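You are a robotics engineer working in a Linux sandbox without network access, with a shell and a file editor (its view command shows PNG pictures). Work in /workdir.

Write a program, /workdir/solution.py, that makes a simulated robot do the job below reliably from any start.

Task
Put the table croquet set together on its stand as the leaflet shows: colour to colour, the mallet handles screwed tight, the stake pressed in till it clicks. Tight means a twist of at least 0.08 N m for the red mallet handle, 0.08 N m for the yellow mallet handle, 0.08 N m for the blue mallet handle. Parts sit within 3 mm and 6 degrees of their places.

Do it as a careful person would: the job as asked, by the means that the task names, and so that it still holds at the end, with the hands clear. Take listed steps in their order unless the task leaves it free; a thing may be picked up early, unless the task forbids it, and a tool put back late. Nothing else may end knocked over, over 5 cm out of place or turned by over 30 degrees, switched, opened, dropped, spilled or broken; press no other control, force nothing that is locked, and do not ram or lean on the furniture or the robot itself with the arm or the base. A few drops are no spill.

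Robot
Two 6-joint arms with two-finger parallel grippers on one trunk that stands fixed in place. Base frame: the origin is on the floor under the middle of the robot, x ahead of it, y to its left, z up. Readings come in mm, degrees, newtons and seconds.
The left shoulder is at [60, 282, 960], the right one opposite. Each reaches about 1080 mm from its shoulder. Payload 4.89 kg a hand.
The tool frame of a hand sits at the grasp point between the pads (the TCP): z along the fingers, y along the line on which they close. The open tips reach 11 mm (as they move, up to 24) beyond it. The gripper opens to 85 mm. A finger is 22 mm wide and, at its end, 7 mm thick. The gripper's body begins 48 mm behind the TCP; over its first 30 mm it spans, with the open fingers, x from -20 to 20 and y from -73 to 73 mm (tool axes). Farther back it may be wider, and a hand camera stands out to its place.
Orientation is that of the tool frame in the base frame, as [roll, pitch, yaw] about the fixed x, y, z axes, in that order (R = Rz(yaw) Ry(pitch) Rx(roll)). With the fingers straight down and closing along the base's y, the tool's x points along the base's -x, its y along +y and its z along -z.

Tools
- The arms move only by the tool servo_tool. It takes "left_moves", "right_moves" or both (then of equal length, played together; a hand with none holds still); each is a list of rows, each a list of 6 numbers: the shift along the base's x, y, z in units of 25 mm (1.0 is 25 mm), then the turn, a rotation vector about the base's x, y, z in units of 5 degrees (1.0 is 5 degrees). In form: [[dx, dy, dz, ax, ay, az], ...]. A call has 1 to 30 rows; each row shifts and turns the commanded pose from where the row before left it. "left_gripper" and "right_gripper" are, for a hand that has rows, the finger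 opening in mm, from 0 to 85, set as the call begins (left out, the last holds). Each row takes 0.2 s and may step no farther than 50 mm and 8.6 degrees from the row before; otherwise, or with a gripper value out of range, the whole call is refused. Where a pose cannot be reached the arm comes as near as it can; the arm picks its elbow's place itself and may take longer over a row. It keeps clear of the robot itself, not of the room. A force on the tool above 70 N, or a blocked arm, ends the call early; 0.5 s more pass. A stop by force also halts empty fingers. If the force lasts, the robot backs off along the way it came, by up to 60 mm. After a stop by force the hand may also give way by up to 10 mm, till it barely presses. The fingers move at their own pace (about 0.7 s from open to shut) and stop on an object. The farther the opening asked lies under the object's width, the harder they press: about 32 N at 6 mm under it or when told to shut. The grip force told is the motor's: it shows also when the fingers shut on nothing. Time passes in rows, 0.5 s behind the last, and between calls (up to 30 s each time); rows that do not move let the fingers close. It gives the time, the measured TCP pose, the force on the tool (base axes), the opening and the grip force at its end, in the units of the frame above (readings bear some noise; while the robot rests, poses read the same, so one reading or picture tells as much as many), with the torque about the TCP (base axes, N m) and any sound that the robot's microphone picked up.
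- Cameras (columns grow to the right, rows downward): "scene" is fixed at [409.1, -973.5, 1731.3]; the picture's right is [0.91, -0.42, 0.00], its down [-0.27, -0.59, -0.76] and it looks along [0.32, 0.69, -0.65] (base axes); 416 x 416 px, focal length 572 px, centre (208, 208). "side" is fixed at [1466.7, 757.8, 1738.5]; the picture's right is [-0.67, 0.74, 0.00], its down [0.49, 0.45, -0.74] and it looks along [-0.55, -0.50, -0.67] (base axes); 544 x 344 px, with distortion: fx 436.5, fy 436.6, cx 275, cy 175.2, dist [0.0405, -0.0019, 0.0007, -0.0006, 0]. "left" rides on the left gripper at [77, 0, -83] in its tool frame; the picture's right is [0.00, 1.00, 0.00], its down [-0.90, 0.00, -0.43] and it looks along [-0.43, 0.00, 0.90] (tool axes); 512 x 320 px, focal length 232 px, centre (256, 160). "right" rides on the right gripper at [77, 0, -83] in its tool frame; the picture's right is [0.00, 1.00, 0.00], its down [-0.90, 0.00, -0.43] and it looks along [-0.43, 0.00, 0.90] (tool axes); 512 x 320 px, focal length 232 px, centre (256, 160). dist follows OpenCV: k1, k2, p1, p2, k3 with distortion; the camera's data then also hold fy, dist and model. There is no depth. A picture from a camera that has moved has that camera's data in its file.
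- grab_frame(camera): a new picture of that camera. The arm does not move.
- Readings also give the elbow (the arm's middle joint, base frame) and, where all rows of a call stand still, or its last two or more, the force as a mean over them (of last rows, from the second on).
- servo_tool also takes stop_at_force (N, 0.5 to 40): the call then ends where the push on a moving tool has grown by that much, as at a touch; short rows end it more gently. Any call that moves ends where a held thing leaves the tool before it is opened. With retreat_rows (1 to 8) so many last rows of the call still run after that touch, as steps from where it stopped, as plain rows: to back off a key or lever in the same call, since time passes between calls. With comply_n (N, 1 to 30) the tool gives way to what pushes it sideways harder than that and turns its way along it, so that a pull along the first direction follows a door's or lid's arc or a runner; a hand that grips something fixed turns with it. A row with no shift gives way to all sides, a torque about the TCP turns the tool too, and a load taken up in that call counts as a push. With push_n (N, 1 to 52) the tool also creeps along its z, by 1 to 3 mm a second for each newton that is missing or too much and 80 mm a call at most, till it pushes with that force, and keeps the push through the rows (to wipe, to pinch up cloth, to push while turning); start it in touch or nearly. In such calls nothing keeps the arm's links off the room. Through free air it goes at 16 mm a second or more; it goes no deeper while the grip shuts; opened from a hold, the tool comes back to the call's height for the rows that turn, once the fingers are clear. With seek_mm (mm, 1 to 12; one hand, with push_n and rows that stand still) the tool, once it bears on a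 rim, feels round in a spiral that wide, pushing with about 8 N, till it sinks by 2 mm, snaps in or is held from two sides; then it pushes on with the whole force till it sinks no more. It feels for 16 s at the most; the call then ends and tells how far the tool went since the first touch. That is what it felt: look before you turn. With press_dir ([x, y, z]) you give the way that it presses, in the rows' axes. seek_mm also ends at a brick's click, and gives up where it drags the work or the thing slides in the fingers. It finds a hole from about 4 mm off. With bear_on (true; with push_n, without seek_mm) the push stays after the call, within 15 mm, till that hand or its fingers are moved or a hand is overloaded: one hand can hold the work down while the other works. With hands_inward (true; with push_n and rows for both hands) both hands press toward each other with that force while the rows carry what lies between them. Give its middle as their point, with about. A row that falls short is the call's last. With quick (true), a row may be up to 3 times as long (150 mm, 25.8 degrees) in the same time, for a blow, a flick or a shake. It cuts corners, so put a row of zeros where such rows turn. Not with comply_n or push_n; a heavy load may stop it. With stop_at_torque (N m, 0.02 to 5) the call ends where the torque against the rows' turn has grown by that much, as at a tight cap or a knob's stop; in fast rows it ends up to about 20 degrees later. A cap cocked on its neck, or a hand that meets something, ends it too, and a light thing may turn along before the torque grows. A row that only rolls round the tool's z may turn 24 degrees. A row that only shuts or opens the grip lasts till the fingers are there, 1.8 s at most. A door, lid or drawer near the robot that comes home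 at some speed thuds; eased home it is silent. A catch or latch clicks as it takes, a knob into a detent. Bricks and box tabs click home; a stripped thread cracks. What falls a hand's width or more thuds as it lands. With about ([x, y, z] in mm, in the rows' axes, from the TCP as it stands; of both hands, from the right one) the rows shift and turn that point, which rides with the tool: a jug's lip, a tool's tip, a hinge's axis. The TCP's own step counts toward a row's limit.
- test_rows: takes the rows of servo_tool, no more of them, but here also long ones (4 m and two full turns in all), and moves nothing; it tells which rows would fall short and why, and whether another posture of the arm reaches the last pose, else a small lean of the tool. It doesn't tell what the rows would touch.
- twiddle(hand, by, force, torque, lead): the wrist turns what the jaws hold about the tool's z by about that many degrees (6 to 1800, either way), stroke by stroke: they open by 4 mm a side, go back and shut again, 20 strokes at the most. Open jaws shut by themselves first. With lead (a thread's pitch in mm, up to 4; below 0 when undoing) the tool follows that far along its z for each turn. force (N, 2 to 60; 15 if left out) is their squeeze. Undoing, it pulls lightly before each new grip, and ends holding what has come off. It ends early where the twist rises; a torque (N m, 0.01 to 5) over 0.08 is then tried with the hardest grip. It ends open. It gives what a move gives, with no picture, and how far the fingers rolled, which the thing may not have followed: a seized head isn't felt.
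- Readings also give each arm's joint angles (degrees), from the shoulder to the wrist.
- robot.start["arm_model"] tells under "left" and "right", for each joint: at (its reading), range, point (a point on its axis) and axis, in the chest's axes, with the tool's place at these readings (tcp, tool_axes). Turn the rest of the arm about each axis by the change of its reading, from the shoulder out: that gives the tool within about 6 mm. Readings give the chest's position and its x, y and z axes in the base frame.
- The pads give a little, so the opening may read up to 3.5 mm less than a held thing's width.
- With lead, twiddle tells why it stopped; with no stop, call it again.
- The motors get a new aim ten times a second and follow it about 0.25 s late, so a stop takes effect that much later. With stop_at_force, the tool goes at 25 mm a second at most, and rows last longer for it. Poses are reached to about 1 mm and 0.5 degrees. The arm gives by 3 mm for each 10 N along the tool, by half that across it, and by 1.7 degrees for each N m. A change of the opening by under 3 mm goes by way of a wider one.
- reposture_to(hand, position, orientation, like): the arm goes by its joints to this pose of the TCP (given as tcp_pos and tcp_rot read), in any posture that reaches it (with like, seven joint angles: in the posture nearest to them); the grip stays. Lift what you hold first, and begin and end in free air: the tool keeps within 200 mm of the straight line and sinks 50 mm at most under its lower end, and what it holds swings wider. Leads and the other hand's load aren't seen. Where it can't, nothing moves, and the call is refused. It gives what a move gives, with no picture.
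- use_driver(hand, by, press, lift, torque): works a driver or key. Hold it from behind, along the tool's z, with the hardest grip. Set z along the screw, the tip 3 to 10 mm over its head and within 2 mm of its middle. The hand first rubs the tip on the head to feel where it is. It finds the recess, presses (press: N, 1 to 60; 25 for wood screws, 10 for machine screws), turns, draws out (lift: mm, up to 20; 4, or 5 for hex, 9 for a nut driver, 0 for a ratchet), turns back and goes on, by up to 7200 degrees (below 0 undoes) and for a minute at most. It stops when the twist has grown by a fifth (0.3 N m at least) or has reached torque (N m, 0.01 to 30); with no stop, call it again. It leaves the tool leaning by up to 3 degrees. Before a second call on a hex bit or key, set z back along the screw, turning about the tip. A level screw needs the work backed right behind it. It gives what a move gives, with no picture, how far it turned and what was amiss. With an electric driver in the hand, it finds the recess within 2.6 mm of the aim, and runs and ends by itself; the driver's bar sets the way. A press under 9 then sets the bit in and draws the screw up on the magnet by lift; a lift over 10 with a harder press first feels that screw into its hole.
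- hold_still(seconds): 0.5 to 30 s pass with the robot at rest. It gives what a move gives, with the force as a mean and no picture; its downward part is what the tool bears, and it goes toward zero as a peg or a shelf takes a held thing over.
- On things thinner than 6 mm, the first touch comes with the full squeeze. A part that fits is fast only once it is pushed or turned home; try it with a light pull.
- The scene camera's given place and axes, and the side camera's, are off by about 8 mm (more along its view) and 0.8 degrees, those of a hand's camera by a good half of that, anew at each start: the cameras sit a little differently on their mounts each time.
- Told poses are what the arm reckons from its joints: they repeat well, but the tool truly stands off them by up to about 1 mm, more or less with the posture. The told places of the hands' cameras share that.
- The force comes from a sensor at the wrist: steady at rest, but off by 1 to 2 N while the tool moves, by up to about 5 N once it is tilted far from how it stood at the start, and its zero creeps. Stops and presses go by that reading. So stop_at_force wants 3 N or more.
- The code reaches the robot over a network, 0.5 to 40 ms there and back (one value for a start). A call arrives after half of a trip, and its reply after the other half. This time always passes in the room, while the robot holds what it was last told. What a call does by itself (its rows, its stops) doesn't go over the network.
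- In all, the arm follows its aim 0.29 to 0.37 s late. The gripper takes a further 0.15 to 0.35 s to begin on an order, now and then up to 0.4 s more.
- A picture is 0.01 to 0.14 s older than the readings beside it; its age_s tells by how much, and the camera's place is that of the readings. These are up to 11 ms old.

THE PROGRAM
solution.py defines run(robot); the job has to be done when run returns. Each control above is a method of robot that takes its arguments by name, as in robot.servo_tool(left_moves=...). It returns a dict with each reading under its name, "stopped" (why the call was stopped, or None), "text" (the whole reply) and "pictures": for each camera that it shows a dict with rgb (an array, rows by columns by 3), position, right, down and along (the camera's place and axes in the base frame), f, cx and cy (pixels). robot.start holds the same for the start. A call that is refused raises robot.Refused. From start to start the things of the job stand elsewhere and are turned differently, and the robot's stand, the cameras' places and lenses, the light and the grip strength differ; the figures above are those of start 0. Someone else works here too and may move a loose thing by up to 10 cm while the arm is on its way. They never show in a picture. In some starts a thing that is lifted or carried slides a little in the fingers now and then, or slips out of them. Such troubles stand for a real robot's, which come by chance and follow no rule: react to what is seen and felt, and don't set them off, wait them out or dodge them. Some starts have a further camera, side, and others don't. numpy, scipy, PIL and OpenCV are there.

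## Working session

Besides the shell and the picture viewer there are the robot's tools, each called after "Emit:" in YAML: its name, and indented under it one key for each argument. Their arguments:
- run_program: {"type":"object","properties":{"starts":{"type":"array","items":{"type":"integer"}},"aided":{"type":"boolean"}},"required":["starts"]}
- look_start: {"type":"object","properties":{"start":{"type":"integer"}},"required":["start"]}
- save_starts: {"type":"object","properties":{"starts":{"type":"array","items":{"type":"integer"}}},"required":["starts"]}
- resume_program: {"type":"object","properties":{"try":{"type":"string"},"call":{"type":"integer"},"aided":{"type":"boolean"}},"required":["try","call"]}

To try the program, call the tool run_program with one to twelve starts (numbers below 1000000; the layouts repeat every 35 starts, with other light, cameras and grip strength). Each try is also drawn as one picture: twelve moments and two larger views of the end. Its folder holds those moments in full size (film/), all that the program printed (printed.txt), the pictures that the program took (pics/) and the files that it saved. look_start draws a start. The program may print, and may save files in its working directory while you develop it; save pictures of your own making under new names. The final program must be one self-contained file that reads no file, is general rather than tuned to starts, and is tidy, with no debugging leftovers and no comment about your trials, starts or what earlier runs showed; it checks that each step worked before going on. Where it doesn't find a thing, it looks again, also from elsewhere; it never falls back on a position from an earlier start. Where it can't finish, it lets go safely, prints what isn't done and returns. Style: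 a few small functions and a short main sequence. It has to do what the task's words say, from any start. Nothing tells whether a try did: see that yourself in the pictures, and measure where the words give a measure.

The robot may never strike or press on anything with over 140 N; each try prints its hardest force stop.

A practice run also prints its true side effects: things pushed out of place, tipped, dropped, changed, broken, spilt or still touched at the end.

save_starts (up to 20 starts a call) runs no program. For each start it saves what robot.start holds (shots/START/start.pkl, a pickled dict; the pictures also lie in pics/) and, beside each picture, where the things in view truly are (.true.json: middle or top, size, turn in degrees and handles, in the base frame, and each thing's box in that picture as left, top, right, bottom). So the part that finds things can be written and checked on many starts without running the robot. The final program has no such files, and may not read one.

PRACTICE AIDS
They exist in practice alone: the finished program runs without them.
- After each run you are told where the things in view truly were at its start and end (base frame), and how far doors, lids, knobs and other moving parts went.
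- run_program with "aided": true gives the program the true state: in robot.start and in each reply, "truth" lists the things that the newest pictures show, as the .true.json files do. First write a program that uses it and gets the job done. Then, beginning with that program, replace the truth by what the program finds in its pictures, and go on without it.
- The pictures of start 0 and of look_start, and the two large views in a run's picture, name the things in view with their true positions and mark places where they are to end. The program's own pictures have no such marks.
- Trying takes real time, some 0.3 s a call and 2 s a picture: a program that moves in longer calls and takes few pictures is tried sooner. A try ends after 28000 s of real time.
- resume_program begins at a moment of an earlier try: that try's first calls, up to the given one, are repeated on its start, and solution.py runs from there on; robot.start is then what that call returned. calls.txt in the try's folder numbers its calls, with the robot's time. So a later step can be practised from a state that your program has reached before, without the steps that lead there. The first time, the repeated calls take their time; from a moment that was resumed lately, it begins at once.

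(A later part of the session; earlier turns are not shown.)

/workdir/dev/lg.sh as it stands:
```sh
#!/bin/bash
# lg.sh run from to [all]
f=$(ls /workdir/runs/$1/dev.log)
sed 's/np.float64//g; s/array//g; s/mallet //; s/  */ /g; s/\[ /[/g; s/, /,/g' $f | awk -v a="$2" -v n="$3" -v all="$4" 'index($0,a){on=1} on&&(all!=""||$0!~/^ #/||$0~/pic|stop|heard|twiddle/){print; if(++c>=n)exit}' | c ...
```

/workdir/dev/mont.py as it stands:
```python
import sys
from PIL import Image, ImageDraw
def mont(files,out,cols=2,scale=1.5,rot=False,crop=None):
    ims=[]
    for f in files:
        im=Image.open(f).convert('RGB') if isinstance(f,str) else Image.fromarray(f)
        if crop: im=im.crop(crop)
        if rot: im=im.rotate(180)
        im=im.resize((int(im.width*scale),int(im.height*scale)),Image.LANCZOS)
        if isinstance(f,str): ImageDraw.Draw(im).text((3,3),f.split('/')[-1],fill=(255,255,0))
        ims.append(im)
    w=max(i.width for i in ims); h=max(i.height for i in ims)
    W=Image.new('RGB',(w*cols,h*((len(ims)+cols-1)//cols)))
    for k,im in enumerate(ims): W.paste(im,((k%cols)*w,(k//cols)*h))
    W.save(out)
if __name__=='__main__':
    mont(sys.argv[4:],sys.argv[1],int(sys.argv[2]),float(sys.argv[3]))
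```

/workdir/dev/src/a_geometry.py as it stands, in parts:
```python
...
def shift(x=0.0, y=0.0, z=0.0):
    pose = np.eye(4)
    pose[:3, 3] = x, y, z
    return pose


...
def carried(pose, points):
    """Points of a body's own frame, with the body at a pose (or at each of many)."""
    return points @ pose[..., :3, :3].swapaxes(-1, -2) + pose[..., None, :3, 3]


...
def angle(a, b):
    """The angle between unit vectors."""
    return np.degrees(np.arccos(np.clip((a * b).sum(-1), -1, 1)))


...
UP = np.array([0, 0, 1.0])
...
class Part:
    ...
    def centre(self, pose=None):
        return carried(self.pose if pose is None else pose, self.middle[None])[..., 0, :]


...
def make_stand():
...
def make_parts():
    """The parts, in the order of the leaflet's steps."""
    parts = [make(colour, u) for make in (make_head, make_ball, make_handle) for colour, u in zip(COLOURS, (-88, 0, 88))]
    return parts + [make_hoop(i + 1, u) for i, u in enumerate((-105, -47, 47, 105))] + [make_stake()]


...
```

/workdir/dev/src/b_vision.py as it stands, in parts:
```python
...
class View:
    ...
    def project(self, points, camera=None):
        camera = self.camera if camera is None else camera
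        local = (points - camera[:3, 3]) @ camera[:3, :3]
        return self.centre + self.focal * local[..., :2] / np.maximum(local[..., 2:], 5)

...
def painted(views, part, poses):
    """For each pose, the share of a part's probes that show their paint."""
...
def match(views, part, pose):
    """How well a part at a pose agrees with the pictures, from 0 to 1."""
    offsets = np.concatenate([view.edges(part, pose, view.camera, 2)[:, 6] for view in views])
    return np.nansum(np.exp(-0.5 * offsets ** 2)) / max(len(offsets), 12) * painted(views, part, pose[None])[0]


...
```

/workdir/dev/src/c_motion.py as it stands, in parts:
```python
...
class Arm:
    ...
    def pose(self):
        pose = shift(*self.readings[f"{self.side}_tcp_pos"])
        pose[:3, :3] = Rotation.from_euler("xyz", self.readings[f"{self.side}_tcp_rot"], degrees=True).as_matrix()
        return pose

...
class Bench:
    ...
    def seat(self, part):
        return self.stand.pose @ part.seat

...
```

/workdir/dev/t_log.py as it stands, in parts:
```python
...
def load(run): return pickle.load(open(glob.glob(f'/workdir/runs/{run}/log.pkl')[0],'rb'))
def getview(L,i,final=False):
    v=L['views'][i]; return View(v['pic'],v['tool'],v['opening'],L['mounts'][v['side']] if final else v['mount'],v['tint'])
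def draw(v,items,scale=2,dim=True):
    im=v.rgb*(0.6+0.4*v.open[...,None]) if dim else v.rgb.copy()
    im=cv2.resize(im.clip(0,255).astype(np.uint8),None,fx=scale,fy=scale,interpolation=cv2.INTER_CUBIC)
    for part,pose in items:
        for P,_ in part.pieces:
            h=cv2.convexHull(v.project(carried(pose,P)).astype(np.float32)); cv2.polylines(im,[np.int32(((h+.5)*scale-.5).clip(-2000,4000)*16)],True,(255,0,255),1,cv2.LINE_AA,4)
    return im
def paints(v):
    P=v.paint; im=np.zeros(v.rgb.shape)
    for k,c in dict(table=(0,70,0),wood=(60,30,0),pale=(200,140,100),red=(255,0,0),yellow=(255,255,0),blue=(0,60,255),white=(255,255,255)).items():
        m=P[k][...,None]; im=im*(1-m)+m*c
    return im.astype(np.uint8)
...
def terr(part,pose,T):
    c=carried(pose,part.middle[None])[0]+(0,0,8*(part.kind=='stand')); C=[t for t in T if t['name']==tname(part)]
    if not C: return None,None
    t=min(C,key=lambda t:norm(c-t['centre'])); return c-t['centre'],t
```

```bash
cd /workdir/dev; ./lg.sh 021_start41 '===== red head' 2000 | grep -v '^search' | awk '/ pic /{p=$3; next} /^ #/{sub(/^ /,""); print substr($0,1,150); next} {print "p" p, $0}' > /tmp/tr.txt; wc -l /tmp/tr.txt; head -78 /tmp/tr.txt | cut -c1-165
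```

```text
353 /tmp/tr.txt
p ===== red head
p plan red head left hold [0. -0. 24.] z [-0.0,0.0,-1.0] w 26 o 44 
p22 see_part red head [0.65] at [889.9 132.1 750.5] err [1.9 -1.9 -2.5] tilt 4.4/0 dyaw 0.1 
#52 t154 Lmoves=4 stop_at_force=6 -> [888.7,132.9,774.4] [179,4,134] F [-0.4,0.5,0.4] o 44.0
p23 see_load [0.65,0.66,0.6,0.61,0.61,0.6] at [716.4 72.7 820.2] err [0.4 -1.3 -1.8] tilt 0.6/4 dyaw -0.1 hold [0.9 0.3 22.8] 
p23 see_stand [0.81] at [697.2 -27.9 758. ] err [0.2 -0.9 0. ] tilt 0.0/0 dyaw -0.1 
p24 see_load [0.63,0.64,0.61,0.6,0.59,0.5] at [715.5 71.1 795.8] err [0.5 -0.9 -1.2] tilt 0.1/4 dyaw -0.2 hold [0.8 0.2 22.3] 
p24 see_stand [0.8] at [697.3 -28. 758. ] err [0.3 -1. 0. ] tilt 0.0/0 dyaw -0.1 
#64 t169 Lmoves=6 stop_at_force=8 -> [716.8,70.5,797.5] [-180,1,109] F [-0.1,-0.3,0.2] o 26.0
p25 see_part red head [0.59] at [712.8 78.9 784.5] err [-3.2 5.9 11.5] tilt 2.8/0 dyaw 0.9 
p25 see_stand [0.85] at [697.4 -27.8 758. ] err [0.4 -0.8 0. ] tilt 0.0/0 dyaw -0.2 
p25 seated red head False [-8. -1. 11.5] 2.8 
p25 FAILED red head it does not sit in its place
p31 ===== red head
p31 plan red head left hold [0. 0. 21.] z [-0.0,-0.0,-1.0] w 66 o 84 
p32 see_part red head [0.64] at [712.4 69.8 777. ] err [-3.6 -3.2 4. ] tilt 17.9/0 dyaw 1.3 
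p33 see_part red head [0.7] at [713.9 70.6 779.5] err [-2.1 -2.4 6.5] tilt 16.6/0 dyaw 0.6 
#86 t224 Lmoves=4 stop_at_force=6 -> [719.3,73.2,799.0] [-179,-17,-162] F [1.0,0.2,1.1] o 84.9
p34 see_load [0.64,0.71,0.59,0.63,0.67,0.48] at [712.6 71.3 821.9] err [-7.4 -2.7 8.9] tilt 11.4/17 dyaw -0.3 hold [-0.2 7. 16.4] 
p34 see_stand [0.88] at [697.6 -27.4 758. ] err [0.6 -0.4 0. ] tilt 0.0/0 dyaw -0.2 
p35 see_load [0.77,0.75,0.77,0.51,0.76,0.28] at [722.7 74.4 786.2] err [-0.3 -0.6 1.2] tilt 9.5/5 dyaw -0.4 hold [-0.3 5. 24.6] 
p35 see_stand [0.94] at [697.5 -27.2 758. ] err [0.5 -0.2 0. ] tilt 0.0/0 dyaw -0.2 
p36 see_load [0.75,0.75,0.76,0.76,0.75,0.43] at [716.2 72.6 794.5] err [1.2 -0.4 0.5] tilt 0.5/4 dyaw -0.2 hold [-0.1 4.4 25.4] 
p36 see_stand [0.83] at [697.9 -27. 758. ] err [0.9 0. 0. ] tilt 0.0/0 dyaw -0.2 
#99 t239 Lmoves=7 stop_at_force=8 -> [720.8,74.2,799.9] [-180,-20,-162] F [0.0,-0.5,1.8] o 66.0
p37 see_part red head [0.71] at [715.1 71.7 783.2] err [-0.9 -0.3 10.2] tilt 5.0/0 dyaw -0.4 
p37 see_stand [0.82] at [697.8 -27.1 758. ] err [0.8 -0.1 0. ] tilt 0.0/0 dyaw -0.1 
p37 seated red head False [0.1 -1.7 10.2] 5.0 
p37 FAILED red head it does not sit in its place
p43 ===== red head
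p43 plan red head left hold [0. 0. 21.] z [-0.0,-0.0,-1.0] w 66 o 84 
p44 see_part red head [0.5] at [713.7 76.5 762.9] err [-2.3 4.5 -10.1] tilt 22.1/0 dyaw 0.1 
#119 t287 Lmoves=3 stop_at_force=6 -> [722.9,73.3,786.5] [167,-17,-157] F [0.0,-0.8,1.3] o 84.3 stopped in row 3 (left hand): the force on the tool ch
p44 FAILED red head the fingers met something on the way
p50 ===== red head
p50 plan TROUBLE no grip both takes and places it []
p50 FAILED red head no grip both takes and places it
p56 ===== red head
p56 plan red head left hold [0. -0. 24.] z [-0.0,0.0,-1.0] w 26 o 44 
p57 see_part red head [0.57] at [712.6 74.5 765.7] err [-3.4 2.5 -7.3] tilt 10.9/0 dyaw -1.1 
#150 t383 Lmoves=4 stop_at_force=6 -> [716.1,71.7,789.3] [-174,-10,108] F [-0.2,-0.5,0.3] o 44.3
p57 FAILED red head the fingers did not close on it
p63 ===== red head
p63 plan red head left hold [0. -0. 24.] z [-0.0,0.0,-1.0] w 26 o 44 
p64 see_part red head [0.58] at [711.1 74.1 765.3] err [-2.9 2.1 -7.7] tilt 10.2/0 dyaw -2.1 
#170 t435 Lmoves=3 stop_at_force=6 -> [714.1,71.3,789.4] [-175,-8,108] F [-0.6,-0.2,0.3] o 44.3
p64 FAILED red head the fingers did not close on it
p64 ===== yellow head
p64 plan yellow head left hold [-0. 0. 24.] z [0.0,0.0,-1.0] w 26 o 44 
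p65 see_part yellow head [0.74] at [864.6 310.4 759.9] err [0.6 0.4 -1.1] tilt 1.6/0 dyaw -0.0 
#177 t450 Lmoves=3 stop_at_force=6 -> [864.6,309.8,783.7] [-179,2,-94] F [0.2,0.2,0.1] o 44.0
p66 see_load [0.64,0.64,0.62,0.58,0.63,0.58] at [742.6 -12.1 819.3] err [0.6 -1.1 -0.7] tilt 1.7/2 dyaw -0.5 hold [0.4 0.2 23.3] 
p66 see_stand [0.88] at [695.2 -28.4 758. ] err [0.2 -0.4 0. ] tilt 0.0/0 dyaw -0.4 
p67 see_load [0.66,0.66,0.66,0.64,0.66,0.64] at [742.8 -11.5 794.6] err [0.8 -0.5 -0.4] tilt 0.6/3 dyaw 0.3 hold [0.7 0.2 23.6] 
p67 see_stand [0.87] at [695.2 -28.4 758. ] err [0.2 -0.4 0. ] tilt 0.0/0 dyaw -0.4 
#187 t465 Lmoves=7 stop_at_force=8 -> [742.9,-12.2,798.8] [180,-2,109] F [-0.8,0.2,0.1] o 26.0
p68 see_part yellow head [0.64] at [739.8 -7.3 781.6] err [-2.2 3.7 8.6] tilt 1.9/0 dyaw -0.2 
p68 see_stand [0.86] at [695. -28.1 758. ] err [0. -0.1 0. ] tilt 0.0/0 dyaw -0.4 
p68 seated yellow head False [-4.7 -0.9 8.6] 1.9 
p68 FAILED yellow head it does not sit in its place
p74 ===== yellow head
p74 plan TROUBLE no grip both takes and places it []
p74 FAILED yellow head no grip both takes and places it
p80 ===== yellow head
p80 plan yellow head right hold [0. 0. 21.] z [-0.0,-0.0,-1.0] w 66 o 84 
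p81 see_part yellow head [0.79] at [736. -13. 781.7] err [-6. -2. 8.7] tilt 11.0/0 dyaw 0.7 
p82 see_part yellow head [0.75] at [735.4 -13.2 785.8] err [-6.6 -2.2 12.8] tilt 13.9/0 dyaw -0.9 
#221 t544 Rmoves=3 stop_at_force=6 -> [739.3,-10.6,806.6] [-177,-14,-163] F [-0.8,0.7,0.7] o 84.3
#222 t547 Rmoves=1 Rgripper=0.0 -> [738.9,-7.9,811.7] [-178,-13,-162] F [-1.4,0.4,1.7] o 0.0 stopped in row 1 (right hand): the held thing left the to
p82 FAILED yellow head the fingers did not close on it
p88 ===== yellow head
p88 plan yellow head right hold [0. 0. 21.] z [-0.0,-0.0,-1.0] w 66 o 84 
p89 see_part yellow head [0.7] at [742.7 -36.5 781.4] err [-5.3 -2.5 8.4] tilt 13.7/0 dyaw -0.5 
p90 see_part yellow head [0.78] at [743.5 -35.3 784.2] err [-4.5 -1.3 11.2] tilt 3.3/0 dyaw -0.8 
#244 t598 Rmoves=3 stop_at_force=6 -> [743.3,-33.5,805.8] [-178,-3,-165] F [-0.9,0.1,0.6] o 84.3
p90 FAILED yellow head the fingers did not close on it
p96 ===== yellow head
p96 plan yellow head left hold [0. -0. 24.] z [-0.0,0.0,-1.0] w 26 o 44 
```

```bash
cd /workdir/dev; sed -n 79,400p /tmp/tr.txt | grep -v 'see_stand \[' | grep -A400 '===== red ball' | grep -v 'stop_at_force=6' | sed 's/stopped in row/STOP/; s/ at \[[^]]*\]//; s/\(see_load \[[0-9.]*\),[^]]*\]/\1]/' | cut -c1-135 | head -150
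```

```text
p137 ===== red ball
p137 plan red ball left hold [-0. 0. 13.] z [0.0,0.0,-1.0] w 32 o 50 
p138 see_part red ball [0.98] err [1.7 -0.5 -1.5] tilt 0.0/0 
p139 see_load [0.93] err [1.6 -1.1 -0.8] tilt 9.1/1 hold [0.7 1.3 11.9] 
p140 see_load [0.85] err [2.1 -1. -1.2] tilt 0.1/9 hold [0.2 1.1 12.3] 
#378 t907 Lmoves=7 stop_at_force=5 -> [671.9,34.2,790.4] [180,-9,166] F [-0.4,-0.6,0.5] o 31.6
p141 see_part red ball [0.96] err [1.5 -0.7 -1.9] tilt 0.0/16 
p141 seated red ball True [0.2 0.4 -1.9] 0.0 
p141 ===== yellow ball
p141 plan yellow ball left hold [-0. 0. 13.] z [0.0,0.0,-1.0] w 32 o 50 
p142 see_part yellow ball [0.96] err [1.6 -0.3 -1.7] tilt 0.0/0 
p143 see_load [0.87] err [1.2 -1.1 -1.1] tilt 8.9/0 hold [-0.9 -1.3 11.9] 
p144 see_load [0.9] err [1.4 -0.6 -0.6] tilt 8.7/9 hold [0.3 0.5 11.7] 
p145 see_load [0.87] err [1. -0.5 0.1] tilt 9.1/1 hold [-0.6 -0.9 11.4] 
#396 t932 Lmoves=7 stop_at_force=5 -> [693.4,-50.1,790.2] [-180,9,166] F [-0.9,0.0,-0.6] o 31.6
p146 see_part yellow ball [0.9] err [0.7 -0.3 -0.5] tilt 0.0/8 
p146 seated yellow ball True [-0.1 -0.7 -0.5] 0.0 
p146 ===== blue ball
p146 plan blue ball left hold [-0. 0. 13.] z [0.0,0.0,-1.0] w 32 o 50 
p147 see_part blue ball [0.99] err [2.1 -0.2 -2.2] tilt 0.0/0 
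p148 see_load [0.98] err [0.8 -0.9 -0.7] tilt 0.1/1 hold [0.1 0.5 11.6] 
p149 see_load [0.82] err [1.6 -2.1 -1.9] tilt 9.0/1 hold [0.7 0.9 12.4] 
#411 t958 Lmoves=7 stop_at_force=5 -> [719.9,-135.5,791.6] [180,-9,136] F [-0.7,-0.6,-0.2] o 31.6
p150 see_part blue ball [0.97] err [1.3 -0.7 -1.8] tilt 0.0/17 
p150 seated blue ball True [0.4 0.2 -1.8] 0.0 
p150 ===== red handle
p150 plan red handle right hold [-0. 0. 188.] z [0.0,0.0,-1.0] w 16 o 34 
p151 see_part red handle [0.64] err [-0.3 -0.3 -1.5] tilt 0.2/0 
p152 see_load [0.53] err [0.2 0.5 -13.3] tilt 0.6/0 hold [0. -0. 199.1] 
p153 see_load [0.51] err [10.5 5.5 -11.9] tilt 6.5/0 hold [0. 0.1 198.8] 
#427 t987 Rmoves=7 stop_at_force=4 -> [722.6,48.4,980.2] [180,-7,-149] F [-1.1,0.3,0.7] o 16.1
p154 see_part TROUBLE it is not where it was [0.06]
p154 FAILED red handle it is not where it was
p160 ===== red handle
p160 plan TROUBLE no grip both takes and places it []
p160 FAILED red handle no grip both takes and places it
p172 ===== red handle
p172 plan TROUBLE no grip both takes and places it []
p172 FAILED red handle no grip both takes and places it
p190 ===== red handle
p190 FAILED red handle it was not found
p202 ===== red handle
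p202 plan TROUBLE no grip both takes and places it []
p202 FAILED red handle no grip both takes and places it
p220 ===== red handle
p220 plan red handle left hold [-12.6 3.4 200.5] z [0.48,-0.13,-0.87] w 16 o 34 
p221 see_part TROUBLE it is not where it was [0.04]
p221 FAILED red handle it is not where it was
p221 ===== yellow handle
p221 plan yellow handle right hold [-0. 0. 188.] z [0.0,0.0,-1.0] w 16 o 34 
p222 see_part yellow handle [0.69] err [-0.7 -1.3 -1.1] tilt 0.5/0 
p223 see_load [0.68] err [0.9 -0.4 -3.5] tilt 1.0/0 hold [-0.3 -2.7 189.5] 
p224 see_load [0.66] err [0.6 -0.3 -4.4] tilt 0.6/1 hold [0. -3.1 189.8] 
#583 t1402 Rmoves=8 stop_at_force=4 -> [743.8,-35.7,970.4] [-180,1,-164] F [-1.2,1.0,1.1] o 16.1
p225 see_part yellow handle [0.74] err [-1.5 -1. -1.5] tilt 0.7/0 
p225 seated yellow handle True [0. -1.3 -1.5] 0.7 
p226 see_part yellow handle [0.7] err [-1.1 -0.9 -2.9] tilt 0.7/0 
p226 seated yellow handle True [0.1 -0.6 -2.9] 0.7 
#590 t1463 twiddle by=720 force=20 lead=3 torque=0.13 -> [748.3,-36.1,970.5] [-180,-1,-164] F [-0.8,1.4,1.6] o 23.2 fingers rolled: 720
#591 t1500 twiddle by=720 force=20 lead=3 torque=0.13 -> [749.6,-35.5,968.0] [-180,-1,-171] F [-1.0,0.9,0.8] o 23.6 fingers rolled: 357
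p227 see_part yellow handle [0.62] err [-3. -1.3 4.2] tilt 0.3/0 
p227 seated yellow handle True [-0.1 -1.7 -4.8] 0.3 
p227 ===== blue handle
p227 plan blue handle right hold [-0. 0. 188.] z [0.0,0.0,-1.0] w 16 o 34 
p228 see_part blue handle [0.64] err [-1.1 -0.4 -1. ] tilt 0.6/0 
p229 see_load [0.63] err [0.6 -0.5 -3.6] tilt 0.9/1 hold [-0.2 -2.5 189.5] 
p230 see_load [0.63] err [0.5 0. -4.5] tilt 0.9/1 hold [0. -3.5 190.6] 
p231 see_load [0.63] err [0.9 -0. -4.5] tilt 0.3/2 hold [0.1 -4.2 190.9] 
#613 t1528 Rmoves=8 stop_at_force=4 -> [766.5,-121.3,971.8] [-180,2,-164] F [-0.7,1.2,0.9] o 16.1
p232 see_part blue handle [0.67] err [1. -0.2 -1. ] tilt 1.1/0 
p232 seated blue handle True [-0.4 0.9 -1. ] 1.1 
p233 see_part blue handle [0.64] err [1.3 -0.5 -1.2] tilt 1.1/0 
p233 seated blue handle True [-0.7 1.9 -1.2] 1.1 
#620 t1589 twiddle by=720 force=20 lead=3 torque=0.13 -> [770.8,-120.7,972.0] [180,-1,-164] F [-0.3,1.1,0.8] o 24.5 fingers rolled: 720
#621 t1625 twiddle by=720 force=20 lead=3 torque=0.13 -> [772.4,-121.6,970.5] [180,-1,-177] F [-0.7,0.5,1.1] o 24.5 fingers rolled: 352
p234 see_part blue handle [0.61] err [-0. -0.4 6. ] tilt 2.5/0 
p234 seated blue handle True [0.6 0.5 -3. ] 2.5 
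p234 FAILED blue handle it is not screwed home (the twist at the wrist rose to the torque asked for)
p240 ===== blue handle
p241 see_part blue handle [0.65] err [0.7 -0.1 5. ] tilt 2.9/0 
p241 seated blue handle True [0.3 1. -4. ] 2.9 
#643 t1691 twiddle by=720 force=20 lead=3 torque=0.13 -> [771.7,-119.8,975.3] [-180,0,179] F [-0.5,0.9,0.8] o 24.5 fingers rolled: 8.0 
p242 see_part blue handle [0.63] err [1. -0.5 4.3] tilt 2.9/0 
p242 seated blue handle True [0.8 2. -4.7] 2.9 
p242 ===== hoop 1
p242 plan hoop 1 right hold [0. 0. 69.] z [-0.0,-0.0,-1.0] w 45 o 63 
p243 see_part hoop 1 [0.79] err [-2.7 -0.9 -0.4] tilt 1.0/2 dyaw -0.2 
p244 see_load [0.86] err [-1.7 -0.1 -1.2] tilt 0.1/1 dyaw -0.6 hold [0.1 -1.4 69.9] 
p245 see_load [0.77] err [-0.8 -0.3 -0.4] tilt 0.6/1 dyaw -0.6 hold [0.1 -0.9 69.3] 
#658 t1714 Rmoves=5 stop_at_force=4 -> [614.7,35.9,843.4] [180,-1,-164] F [-1.6,1.4,1.3] o 45.3 STOP 5 (right hand): the force on the t
p245 FAILED hoop 1 it did not go in
p248 ===== hoop 1
p249 see_load [0.62] err [-1. 0.3 -1.5] tilt 1.1/1 dyaw -7.7 hold [0.5 -1.8 70.1] 
p250 see_load [0.66] err [-0.4 0.3 -3.8] tilt 3.5/0 dyaw -7.4 hold [0.3 -4.5 72.1] 
p251 see_load [0.65] err [0.5 0.7 -4.1] tilt 1.1/3 dyaw -6.8 hold [0.5 -3.9 71.7] 
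#676 t1744 Rmoves=5 stop_at_force=4 -> [611.3,35.3,843.3] [180,1,-166] F [-1.3,0.9,1.1] o 45.0 STOP 5 (right hand): the force on the to
p251 FAILED hoop 1 it did not go in
p254 ===== hoop 1
p255 see_load [0.7] err [0.1 0.6 -2.4] tilt 1.2/2 dyaw -5.4 hold [0.6 -2.4 70.7] 
p256 see_load [0.78] err [-0.5 0.1 -3.3] tilt 2.1/1 dyaw -4.7 hold [0.4 -3.9 71.4] 
#692 t1773 Rmoves=5 stop_at_force=4 -> [611.9,35.0,844.0] [180,2,-169] F [-0.4,1.4,1.6] o 45.0 STOP 5 (right hand): the force on the to
p256 FAILED hoop 1 it did not go in
p259 ===== hoop 1
p260 see_load [0.67] err [-0.1 0.1 -3.5] tilt 1.1/3 dyaw -3.7 hold [0.4 -3.6 71.3] 
p261 see_load [0.79] err [-0.5 0.1 -1.9] tilt 1.3/2 dyaw -2.4 hold [0.3 -2.4 69.8] 
#708 t1802 Rmoves=5 stop_at_force=4 -> [613.6,35.5,842.6] [179,0,-171] F [-0.9,1.0,1.0] o 45.0 STOP 5 (right hand): the force on the to
p261 FAILED hoop 1 it did not go in
#710 t1808 Rmoves=24 -> [654.8,-410.4,1069.1] [180,0,-179] F [-0.4,1.8,0.7] o 0.0 heard: thud STOP 23 (right hand): the held thing left
p267 ===== hoop 1
p267 plan hoop 1 right hold [0. 0. 82.] z [-0.0,-0.0,-1.0] w 45 o 63 
p268 see_part hoop 1 [0.68] err [-2.4 -1. -0.5] tilt 2.0/3 dyaw -0.4 
p268 FAILED hoop 1 the fingers did not close on it
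p268 ===== hoop 2
p268 plan TROUBLE no grip both takes and places it []
p268 FAILED hoop 2 no grip both takes and places it
p274 ===== hoop 2
p274 plan hoop 2 right hold [0. 0. 69.] z [-0.0,-0.0,-1.0] w 45 o 63 
p275 see_part hoop 2 [0.81] err [-1.3 -0.6 -0.1] tilt 2.0/2 dyaw 0.1 
p276 see_load [0.86] err [-1.5 -1. -0.8] tilt 0.8/1 dyaw 0.7 hold [-0.1 -0.4 69.4] 
p277 see_load [0.89] err [-1.8 -1.3 -0.1] tilt 0.4/0 dyaw 0.6 hold [-0.3 -0.3 69.4] 
#753 t1911 Rmoves=5 stop_at_force=4 -> [630.5,-19.4,838.5] [180,-1,-164] F [-1.0,1.0,1.2] o 45.3
p278 see_part hoop 2 [0.9] err [-1. -0.8 2.1] tilt 1.2/5 dyaw -1.0 
p278 seated hoop 2 True [-0.1 2.5 2.1] 1.2 
p278 ===== hoop 3
p278 plan hoop 3 right hold [-0. -0. 69.] z [0.0,0.0,-1.0] w 45 o 63 
p279 see_part hoop 3 [0.78] err [-2.1 -0.7 -0.2] tilt 1.2/2 dyaw -0.1 
p280 see_load [0.87] err [-1.6 0.1 -0.5] tilt 0.9/2 dyaw -0.5 hold [0.4 0.4 69.4] 
p281 see_load [0.92] err [-1.7 -0. -0.3] tilt 1.0/1 dyaw -0.2 hold [0.3 0.8 68.6] 
p281 see_stand TROUBLE the stand is not where it was [0.39]
p281 FAILED hoop 3 the stand is not where it was
p284 ===== hoop 3
p285 see_load [0.89] err [-1.5 -0.2 -0.6] tilt 0.5/1 dyaw -0.2 hold [0.1 -0.1 69.2] 
p286 see_load [0.91] err [-0.9 -0.8 -0.6] tilt 0.2/1 dyaw -0.3 hold [0.1 0.1 69.3] 
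#783 t1959 Rmoves=5 stop_at_force=4 -> [657.1,-109.5,842.9] [-180,-1,-164] F [-0.6,1.5,1.0] o 45.3 STOP 5 (right hand): the force on th
p286 FAILED hoop 3 it did not go in
p289 ===== hoop 3
p290 see_load [0.89] err [-1.3 -0.5 -1. ] tilt 0.3/0 dyaw -0.5 hold [0.1 -0.8 69.4] 
p291 see_load [0.91] err [-1.5 -0.8 0.2] tilt 1.0/1 dyaw -0.2 hold [-0.1 0.5 68.8] 
#799 t1986 Rmoves=5 stop_at_force=4 -> [656.8,-109.6,838.0] [-180,-2,-164] F [-1.6,1.8,1.5] o 45.3
p292 see_part hoop 3 [0.89] err [-0.2 -0.2 2.6] tilt 1.1/5 dyaw 0.1 
p292 seated hoop 3 True [-0.3 2.5 2.6] 1.1 
p292 ===== hoop 4
p292 plan hoop 4 left hold [0. 0. 79.] z [-0.0,-0.0,-1.0] w 45 o 63 
p293 see_part TROUBLE it is not where it was [0.01]
p293 FAILED hoop 4 it is not where it was
p299 ===== hoop 4
p299 plan hoop 4 left hold [0. 0. 79.] z [-0.0,-0.0,-1.0] w 45 o 63 
p300 see_part TROUBLE it is not where it was [0.01]
p300 FAILED hoop 4 it is not where it was
p306 ===== hoop 4
```

```bash
cd /workdir/dev; ls -la ../runs/021_start41/log.pkl; python3 - <<'EOF'
import sys; sys.path.insert(0,'/workdir/dev')
from t_log import *
L=load('021_start41'); P={p.name:p for p in make_parts()}; st=make_stand()
out=[]
for i,n in ((22,'red mallet head'),(25,'red mallet head'),(68,'yellow mallet head')):
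    v=getview(L,i); ps=L['views'][i]['poses']; pose=ps[n] if i==22 else ps['stand']@P[n].seat
    c=v.project(pose[:3,3][None])[0]; x,y=int(c[0]),int(c[1])
    for it in ([],[(P[n],pose)]):
        out.append(draw(v,it,3,False)[max(0,3*(y-70)):3*(y+70),3*(x-70):3*(x+70)])
mont(out[0::2]+out[1::2],'/workdir/v/a.png',3,0.85)
EOF
```

```text
-rw-r--r-- 1 agent agent 209847570 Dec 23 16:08 ../runs/021_start41/log.pkl
```

View /workdir/v/a.png

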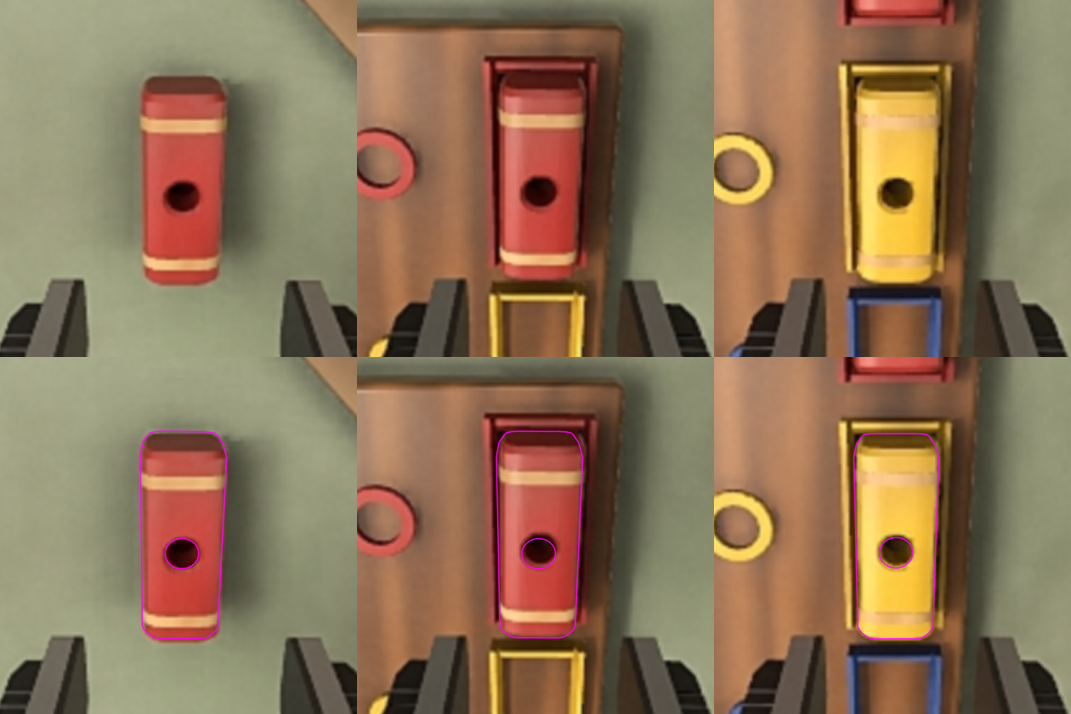

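```bash
cd /workdir/dev; cat >> t_log.py <<'EOF'
PARTS={p.name:p for p in [make_stand(),*make_parts()]}
def crop(v,items,point,r=70,scale=3,h=None):
    c=v.project(np.array([point],float))[0]; h=h or r; x,y=int(np.clip(c[0],r,512-r)),int(np.clip(c[1],h,320-h))
    return draw(v,items,scale,False)[scale*(y-h):scale*(y+h),scale*(x-r):scale*(x+r)]
EOF
python3 - <<'EOF'
import sys; sys.path.insert(0,'/workdir/dev')
from t_log import *
L=load('021_start41'); P=PARTS
out=[]
for i,n in ((152,'red mallet handle'),(223,'yellow mallet handle'),(227,'yellow mallet handle'),(245,'hoop 1')):
    v=getview(L,i); R=L['views'][i]; ps=R['poses']
    pose=v.tool@inv(R['load'][1]) if R['load'] else ps['stand']@P[n].seat@shift(z=-9)
    for it in ([],[(P[n],pose)]):
        out.append(crop(v,it,P[n].centre(pose),55,3,100))
mont(out[0::2]+out[1::2],'/workdir/v/a.png',4,0.9)
EOF
grep -E '^p(24[3-5]|28[0-6]|29[01]|27[67]) see_stand' /tmp/tr.txt | cut -c1-120
```

```text
p244 see_stand [0.55] at [699.4 -48.9 758. ] err [-0.6 -0.9 0. ] tilt 0.0/0 dyaw -0.3 
p245 see_stand [0.53] at [699.8 -49. 758. ] err [-0.2 -1. 0. ] tilt 0.0/0 dyaw -0.2 
p276 see_stand [0.41] at [699.3 -48.4 758. ] err [-0.7 -0.4 0. ] tilt 0.0/0 dyaw -0.2 
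p277 see_stand [0.47] at [699.6 -48.7 758. ] err [-0.4 -0.7 0. ] tilt 0.0/0 dyaw -0.2 
p280 see_stand [0.57] at [699.6 -48.9 758. ] err [-0.4 -0.9 0. ] tilt 0.0/0 dyaw -0.1 
p281 see_stand TROUBLE the stand is not where it was [0.39]
p285 see_stand [0.56] at [699.7 -48.9 758. ] err [-0.3 -0.9 0. ] tilt 0.0/0 dyaw -0.1 
p286 see_stand [0.44] at [699.7 -48.7 758. ] err [-0.3 -0.7 0. ] tilt 0.0/0 dyaw -0.2 
p290 see_stand [0.56] at [699.8 -49.1 758. ] err [-0.2 -1.1 0. ] tilt 0.0/0 dyaw -0.0 
p291 see_stand [0.42] at [699.8 -49. 758. ] err [-0.2 -1. 0. ] tilt 0.0/0 dyaw -0.2 
```

View /workdir/v/a.png

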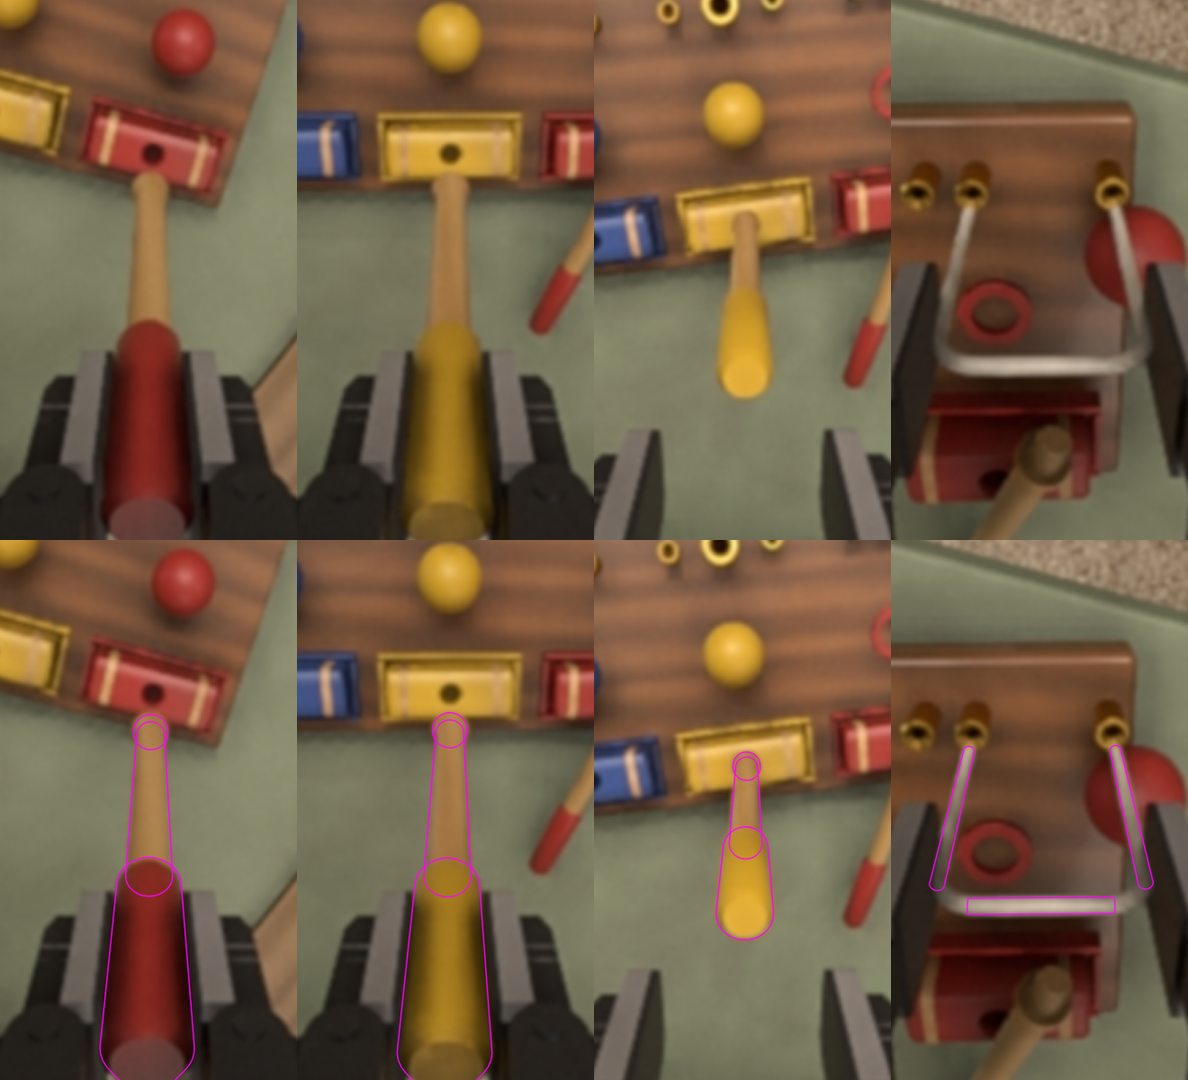

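```bash
cd /workdir/dev; python3 - <<'EOF'
import sys; sys.path.insert(0,'/workdir/dev')
from t_log import *
L=load('021_start41'); P=PARTS
for i,R in enumerate(L['views']):
    if R['load']:
        p=P[R['load'][0]]; e,t=terr(p,R['tool']@inv(R['load'][1]),R['truth'])
        if t is None: continue
        loc=carried(inv(R['tool']),np.array([t['centre']]))[0]; ty=np.degrees(np.arctan2(R['tool'][1,1],R['tool'][0,1]))
        print(i,p.name[:14],loc,'yaw-rel',round((t['yaw']-ty+45)%90-45,1),'tilt',t['tilt'],'tool tilt',round(angle(R['tool'][:3,2],-UP),1),'o',R['opening']) if p.kind in('hoop','handle') else None
EOF
./lg.sh 021_start41 'pic 245' 9 all | cut -c1-330; W=400 ./lg.sh 021_start41 '#658' 1 all;  W=300 ./lg.sh 021_start41 'pic 261' 6 all; grep -c 'heard' ../runs/021_start41/dev.log
```

```text
152 red mallet han [-0.7 -0.3 84.8] yaw-rel -1.2 tilt 0 tool tilt 0.1 o 16.1
153 red mallet han [-0.4  0.6 85.3] yaw-rel -1.6 tilt 0 tool tilt 0.8 o 16.1
223 yellow mallet  [-0.5  0.7 85. ] yaw-rel -3.7 tilt 0 tool tilt 0.1 o 16.1
224 yellow mallet  [-1.1  0.7 84.4] yaw-rel -3.8 tilt 1 tool tilt 0.5 o 16.1
229 blue mallet ha [-1.1  0.6 85. ] yaw-rel -0.8 tilt 1 tool tilt 0.3 o 16.1
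230 blue mallet ha [-1.3  0.4 85.2] yaw-rel -0.3 tilt 1 tool tilt 0.4 o 16.1
231 blue mallet ha [-1.2  0.6 85.5] yaw-rel -0.7 tilt 2 tool tilt 1.6 o 16.1
244 hoop 1 [-3.2 -0.3 34.7] yaw-rel 0.8 tilt 1 tool tilt 0.1 o 45.3
245 hoop 1 [-2.2  0.1 34.9] yaw-rel 0.7 tilt 1 tool tilt 0.2 o 45.3
249 hoop 1 [-3.5 -0.  34.5] yaw-rel 8.5 tilt 1 tool tilt 0.3 o 45.0
250 hoop 1 [-3.3 -0.1 34.4] yaw-rel 9.0 tilt 0 tool tilt 1.5 o 45.0
251 hoop 1 [-2.7 -0.  33.6] yaw-rel 9.0 tilt 3 tool tilt 2.1 o 45.0
255 hoop 1 [-2.3 -0.1 34.2] yaw-rel 8.6 tilt 2 tool tilt 0.9 o 45.0
256 hoop 1 [-3.1  0.1 34.2] yaw-rel 9.1 tilt 1 tool tilt 0.4 o 45.0
260 hoop 1 [-3.   0.3 33.9] yaw-rel 9.4 tilt 3 tool tilt 2.3 o 45.0
261 hoop 1 [-2.8 -0.1 33.9] yaw-rel 8.9 tilt 2 tool tilt 1.5 o 45.0
276 hoop 2 [-2.6  0.4 34.6] yaw-rel -0.7 tilt 1 tool tilt 0.2 o 45.3
277 hoop 2 [-2.9  0.4 35.3] yaw-rel -0.7 tilt 0 tool tilt 0.5 o 45.3
280 hoop 3 [-1.9 -0.  34.9] yaw-rel 0.2 tilt 2 tool tilt 0.4 o 45.3
281 hoop 3 [-1.9  0.  34.3] yaw-rel -0.3 tilt 1 tool tilt 0.9 o 45.3
285 hoop 3 [-2.2  0.  34.5] yaw-rel -0.2 tilt 1 tool tilt 1.7 o 45.3
286 hoop 3 [-1.7  0.8 34.7] yaw-rel -0.2 tilt 1 tool tilt 1.1 o 45.3
290 hoop 3 [-2.5  0.5 34.4] yaw-rel 0.1 tilt 0 tool tilt 1.0 o 45.3
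291 hoop 3 [-2.   0.5 35. ] yaw-rel -0.4 tilt 1 tool tilt 0.9 o 45.3
 #656 pic 245 right
see_load [0.77,0.78,0.77,0.76,0.77,0.75] at [615.2 36.7 816.6] err [-0.8 -0.3 -0.4] tilt 0.6/1 dyaw -0.6 hold [0.1 -0.9 69.3] 
see_stand [0.53] at [699.8 -49. 758. ] err [-0.2 -1. 0. ] tilt 0.0/0 dyaw -0.2 
 #657 t1712 Rmoves=2 -> [614.8,35.7,851.7] [180,-1,-164] F [-1.2,1.0,0.4] o 45.3
 #658 t1714 Rmoves=5 stop_at_force=4 -> [614.7,35.9,843.4] [180,-1,-164] F [-1.6,1.4,1.3] o 45.3 stopped in row 5 (right hand): the force on the tool changed by as much a
 #659 t1715 Rmoves=3 -> [614.8,35.9,874.2] [-180,-1,-164] F [-0.6,1.2,0.5] o 45.3
FAILED hoop 1 it did not go in
 #660 t1721 Rmoves=24 -> [660.9,-460.6,1090.8] [-180,0,-180] F [-0.8,1.3,0.9] o 45.0
 #661 t1725 Lmoves=17 -> [720.0,100.1,1090.2] [180,0,-180] F [0.3,0.9,-1.5] o 0.0
 #658 t1714 Rmoves=5 stop_at_force=4 -> [614.7,35.9,843.4] [180,-1,-164] F [-1.6,1.4,1.3] o 45.3 stopped in row 5 (right hand): the force on the tool changed by as much as was asked; the commanded pose now lies on the row's line,as far along as the tool got
 #706 pic 261 right
see_load [0.79,0.78,0.77,0.75,0.77,0.67] at [614.5 37.1 817.1] err [-0.5 0.1 -1.9] tilt 1.3/2 dyaw -2.4 hold [0.3 -2.4 69.8] 
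see_stand [0.48] at [700.1 -48.8 758. ] err [0.1 -0.8 0. ] tilt 0.0/0 dyaw -0.2 
 #707 t1800 Rmoves=2 -> [613.5,35.3,851.9] [179,0,-171] F [-0.7,1.1,0.8] o 45.0
 #708 t1802 Rmoves=5 stop_at_force=4 -> [613.6,35.5,842.6] [179,0,-171] F [-0.9,1.0,1.0] o 45.0 stopped in row 5 (right hand): the force on the tool changed by as much as was asked; the commanded pose now lies on the row's line,as far along as the tool got
 #709 t1803 Rmoves=3 -> [613.7,35.2,875.4] [179,0,-171] F [-0.6,1.2,0.8] o 45.0
1
```

```bash
cd /workdir/dev; python3 - <<'EOF'
import sys; sys.path.insert(0,'/workdir/dev')
from t_log import *
L=load('021_start41'); P=PARTS
out=[];pt=[]
pose=shift(865,-430,749)
for i in (3,4,5,15):
    v=getview(L,i,True); out.append(crop(v,[],P['stake'].centre(pose),35,4))
    v.rgb=paints(v).astype(np.float32); pt.append(crop(v,[(P['stake'],pose)],P['stake'].centre(pose),35,4))
    print(i,painted([getview(L,i,True)],P['stake'],pose[None]),match([getview(L,i,True)],P['stake'],pose))
v=getview(L,5,True); c=np.array([650,-360,760]); out.append(crop(v,[],c,35,4)); v.rgb=paints(v).astype(np.float32); pt.append(crop(v,[],c,35,4))
mont(out+pt,'/workdir/v/a.png',5,0.9)
EOF
```

```text
3 [0.6] 0.23127484991619868
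4 [0.1] 0.031186650123439647
5 [0.2] 0.08281284270895176
15 [0.] 0.0
```

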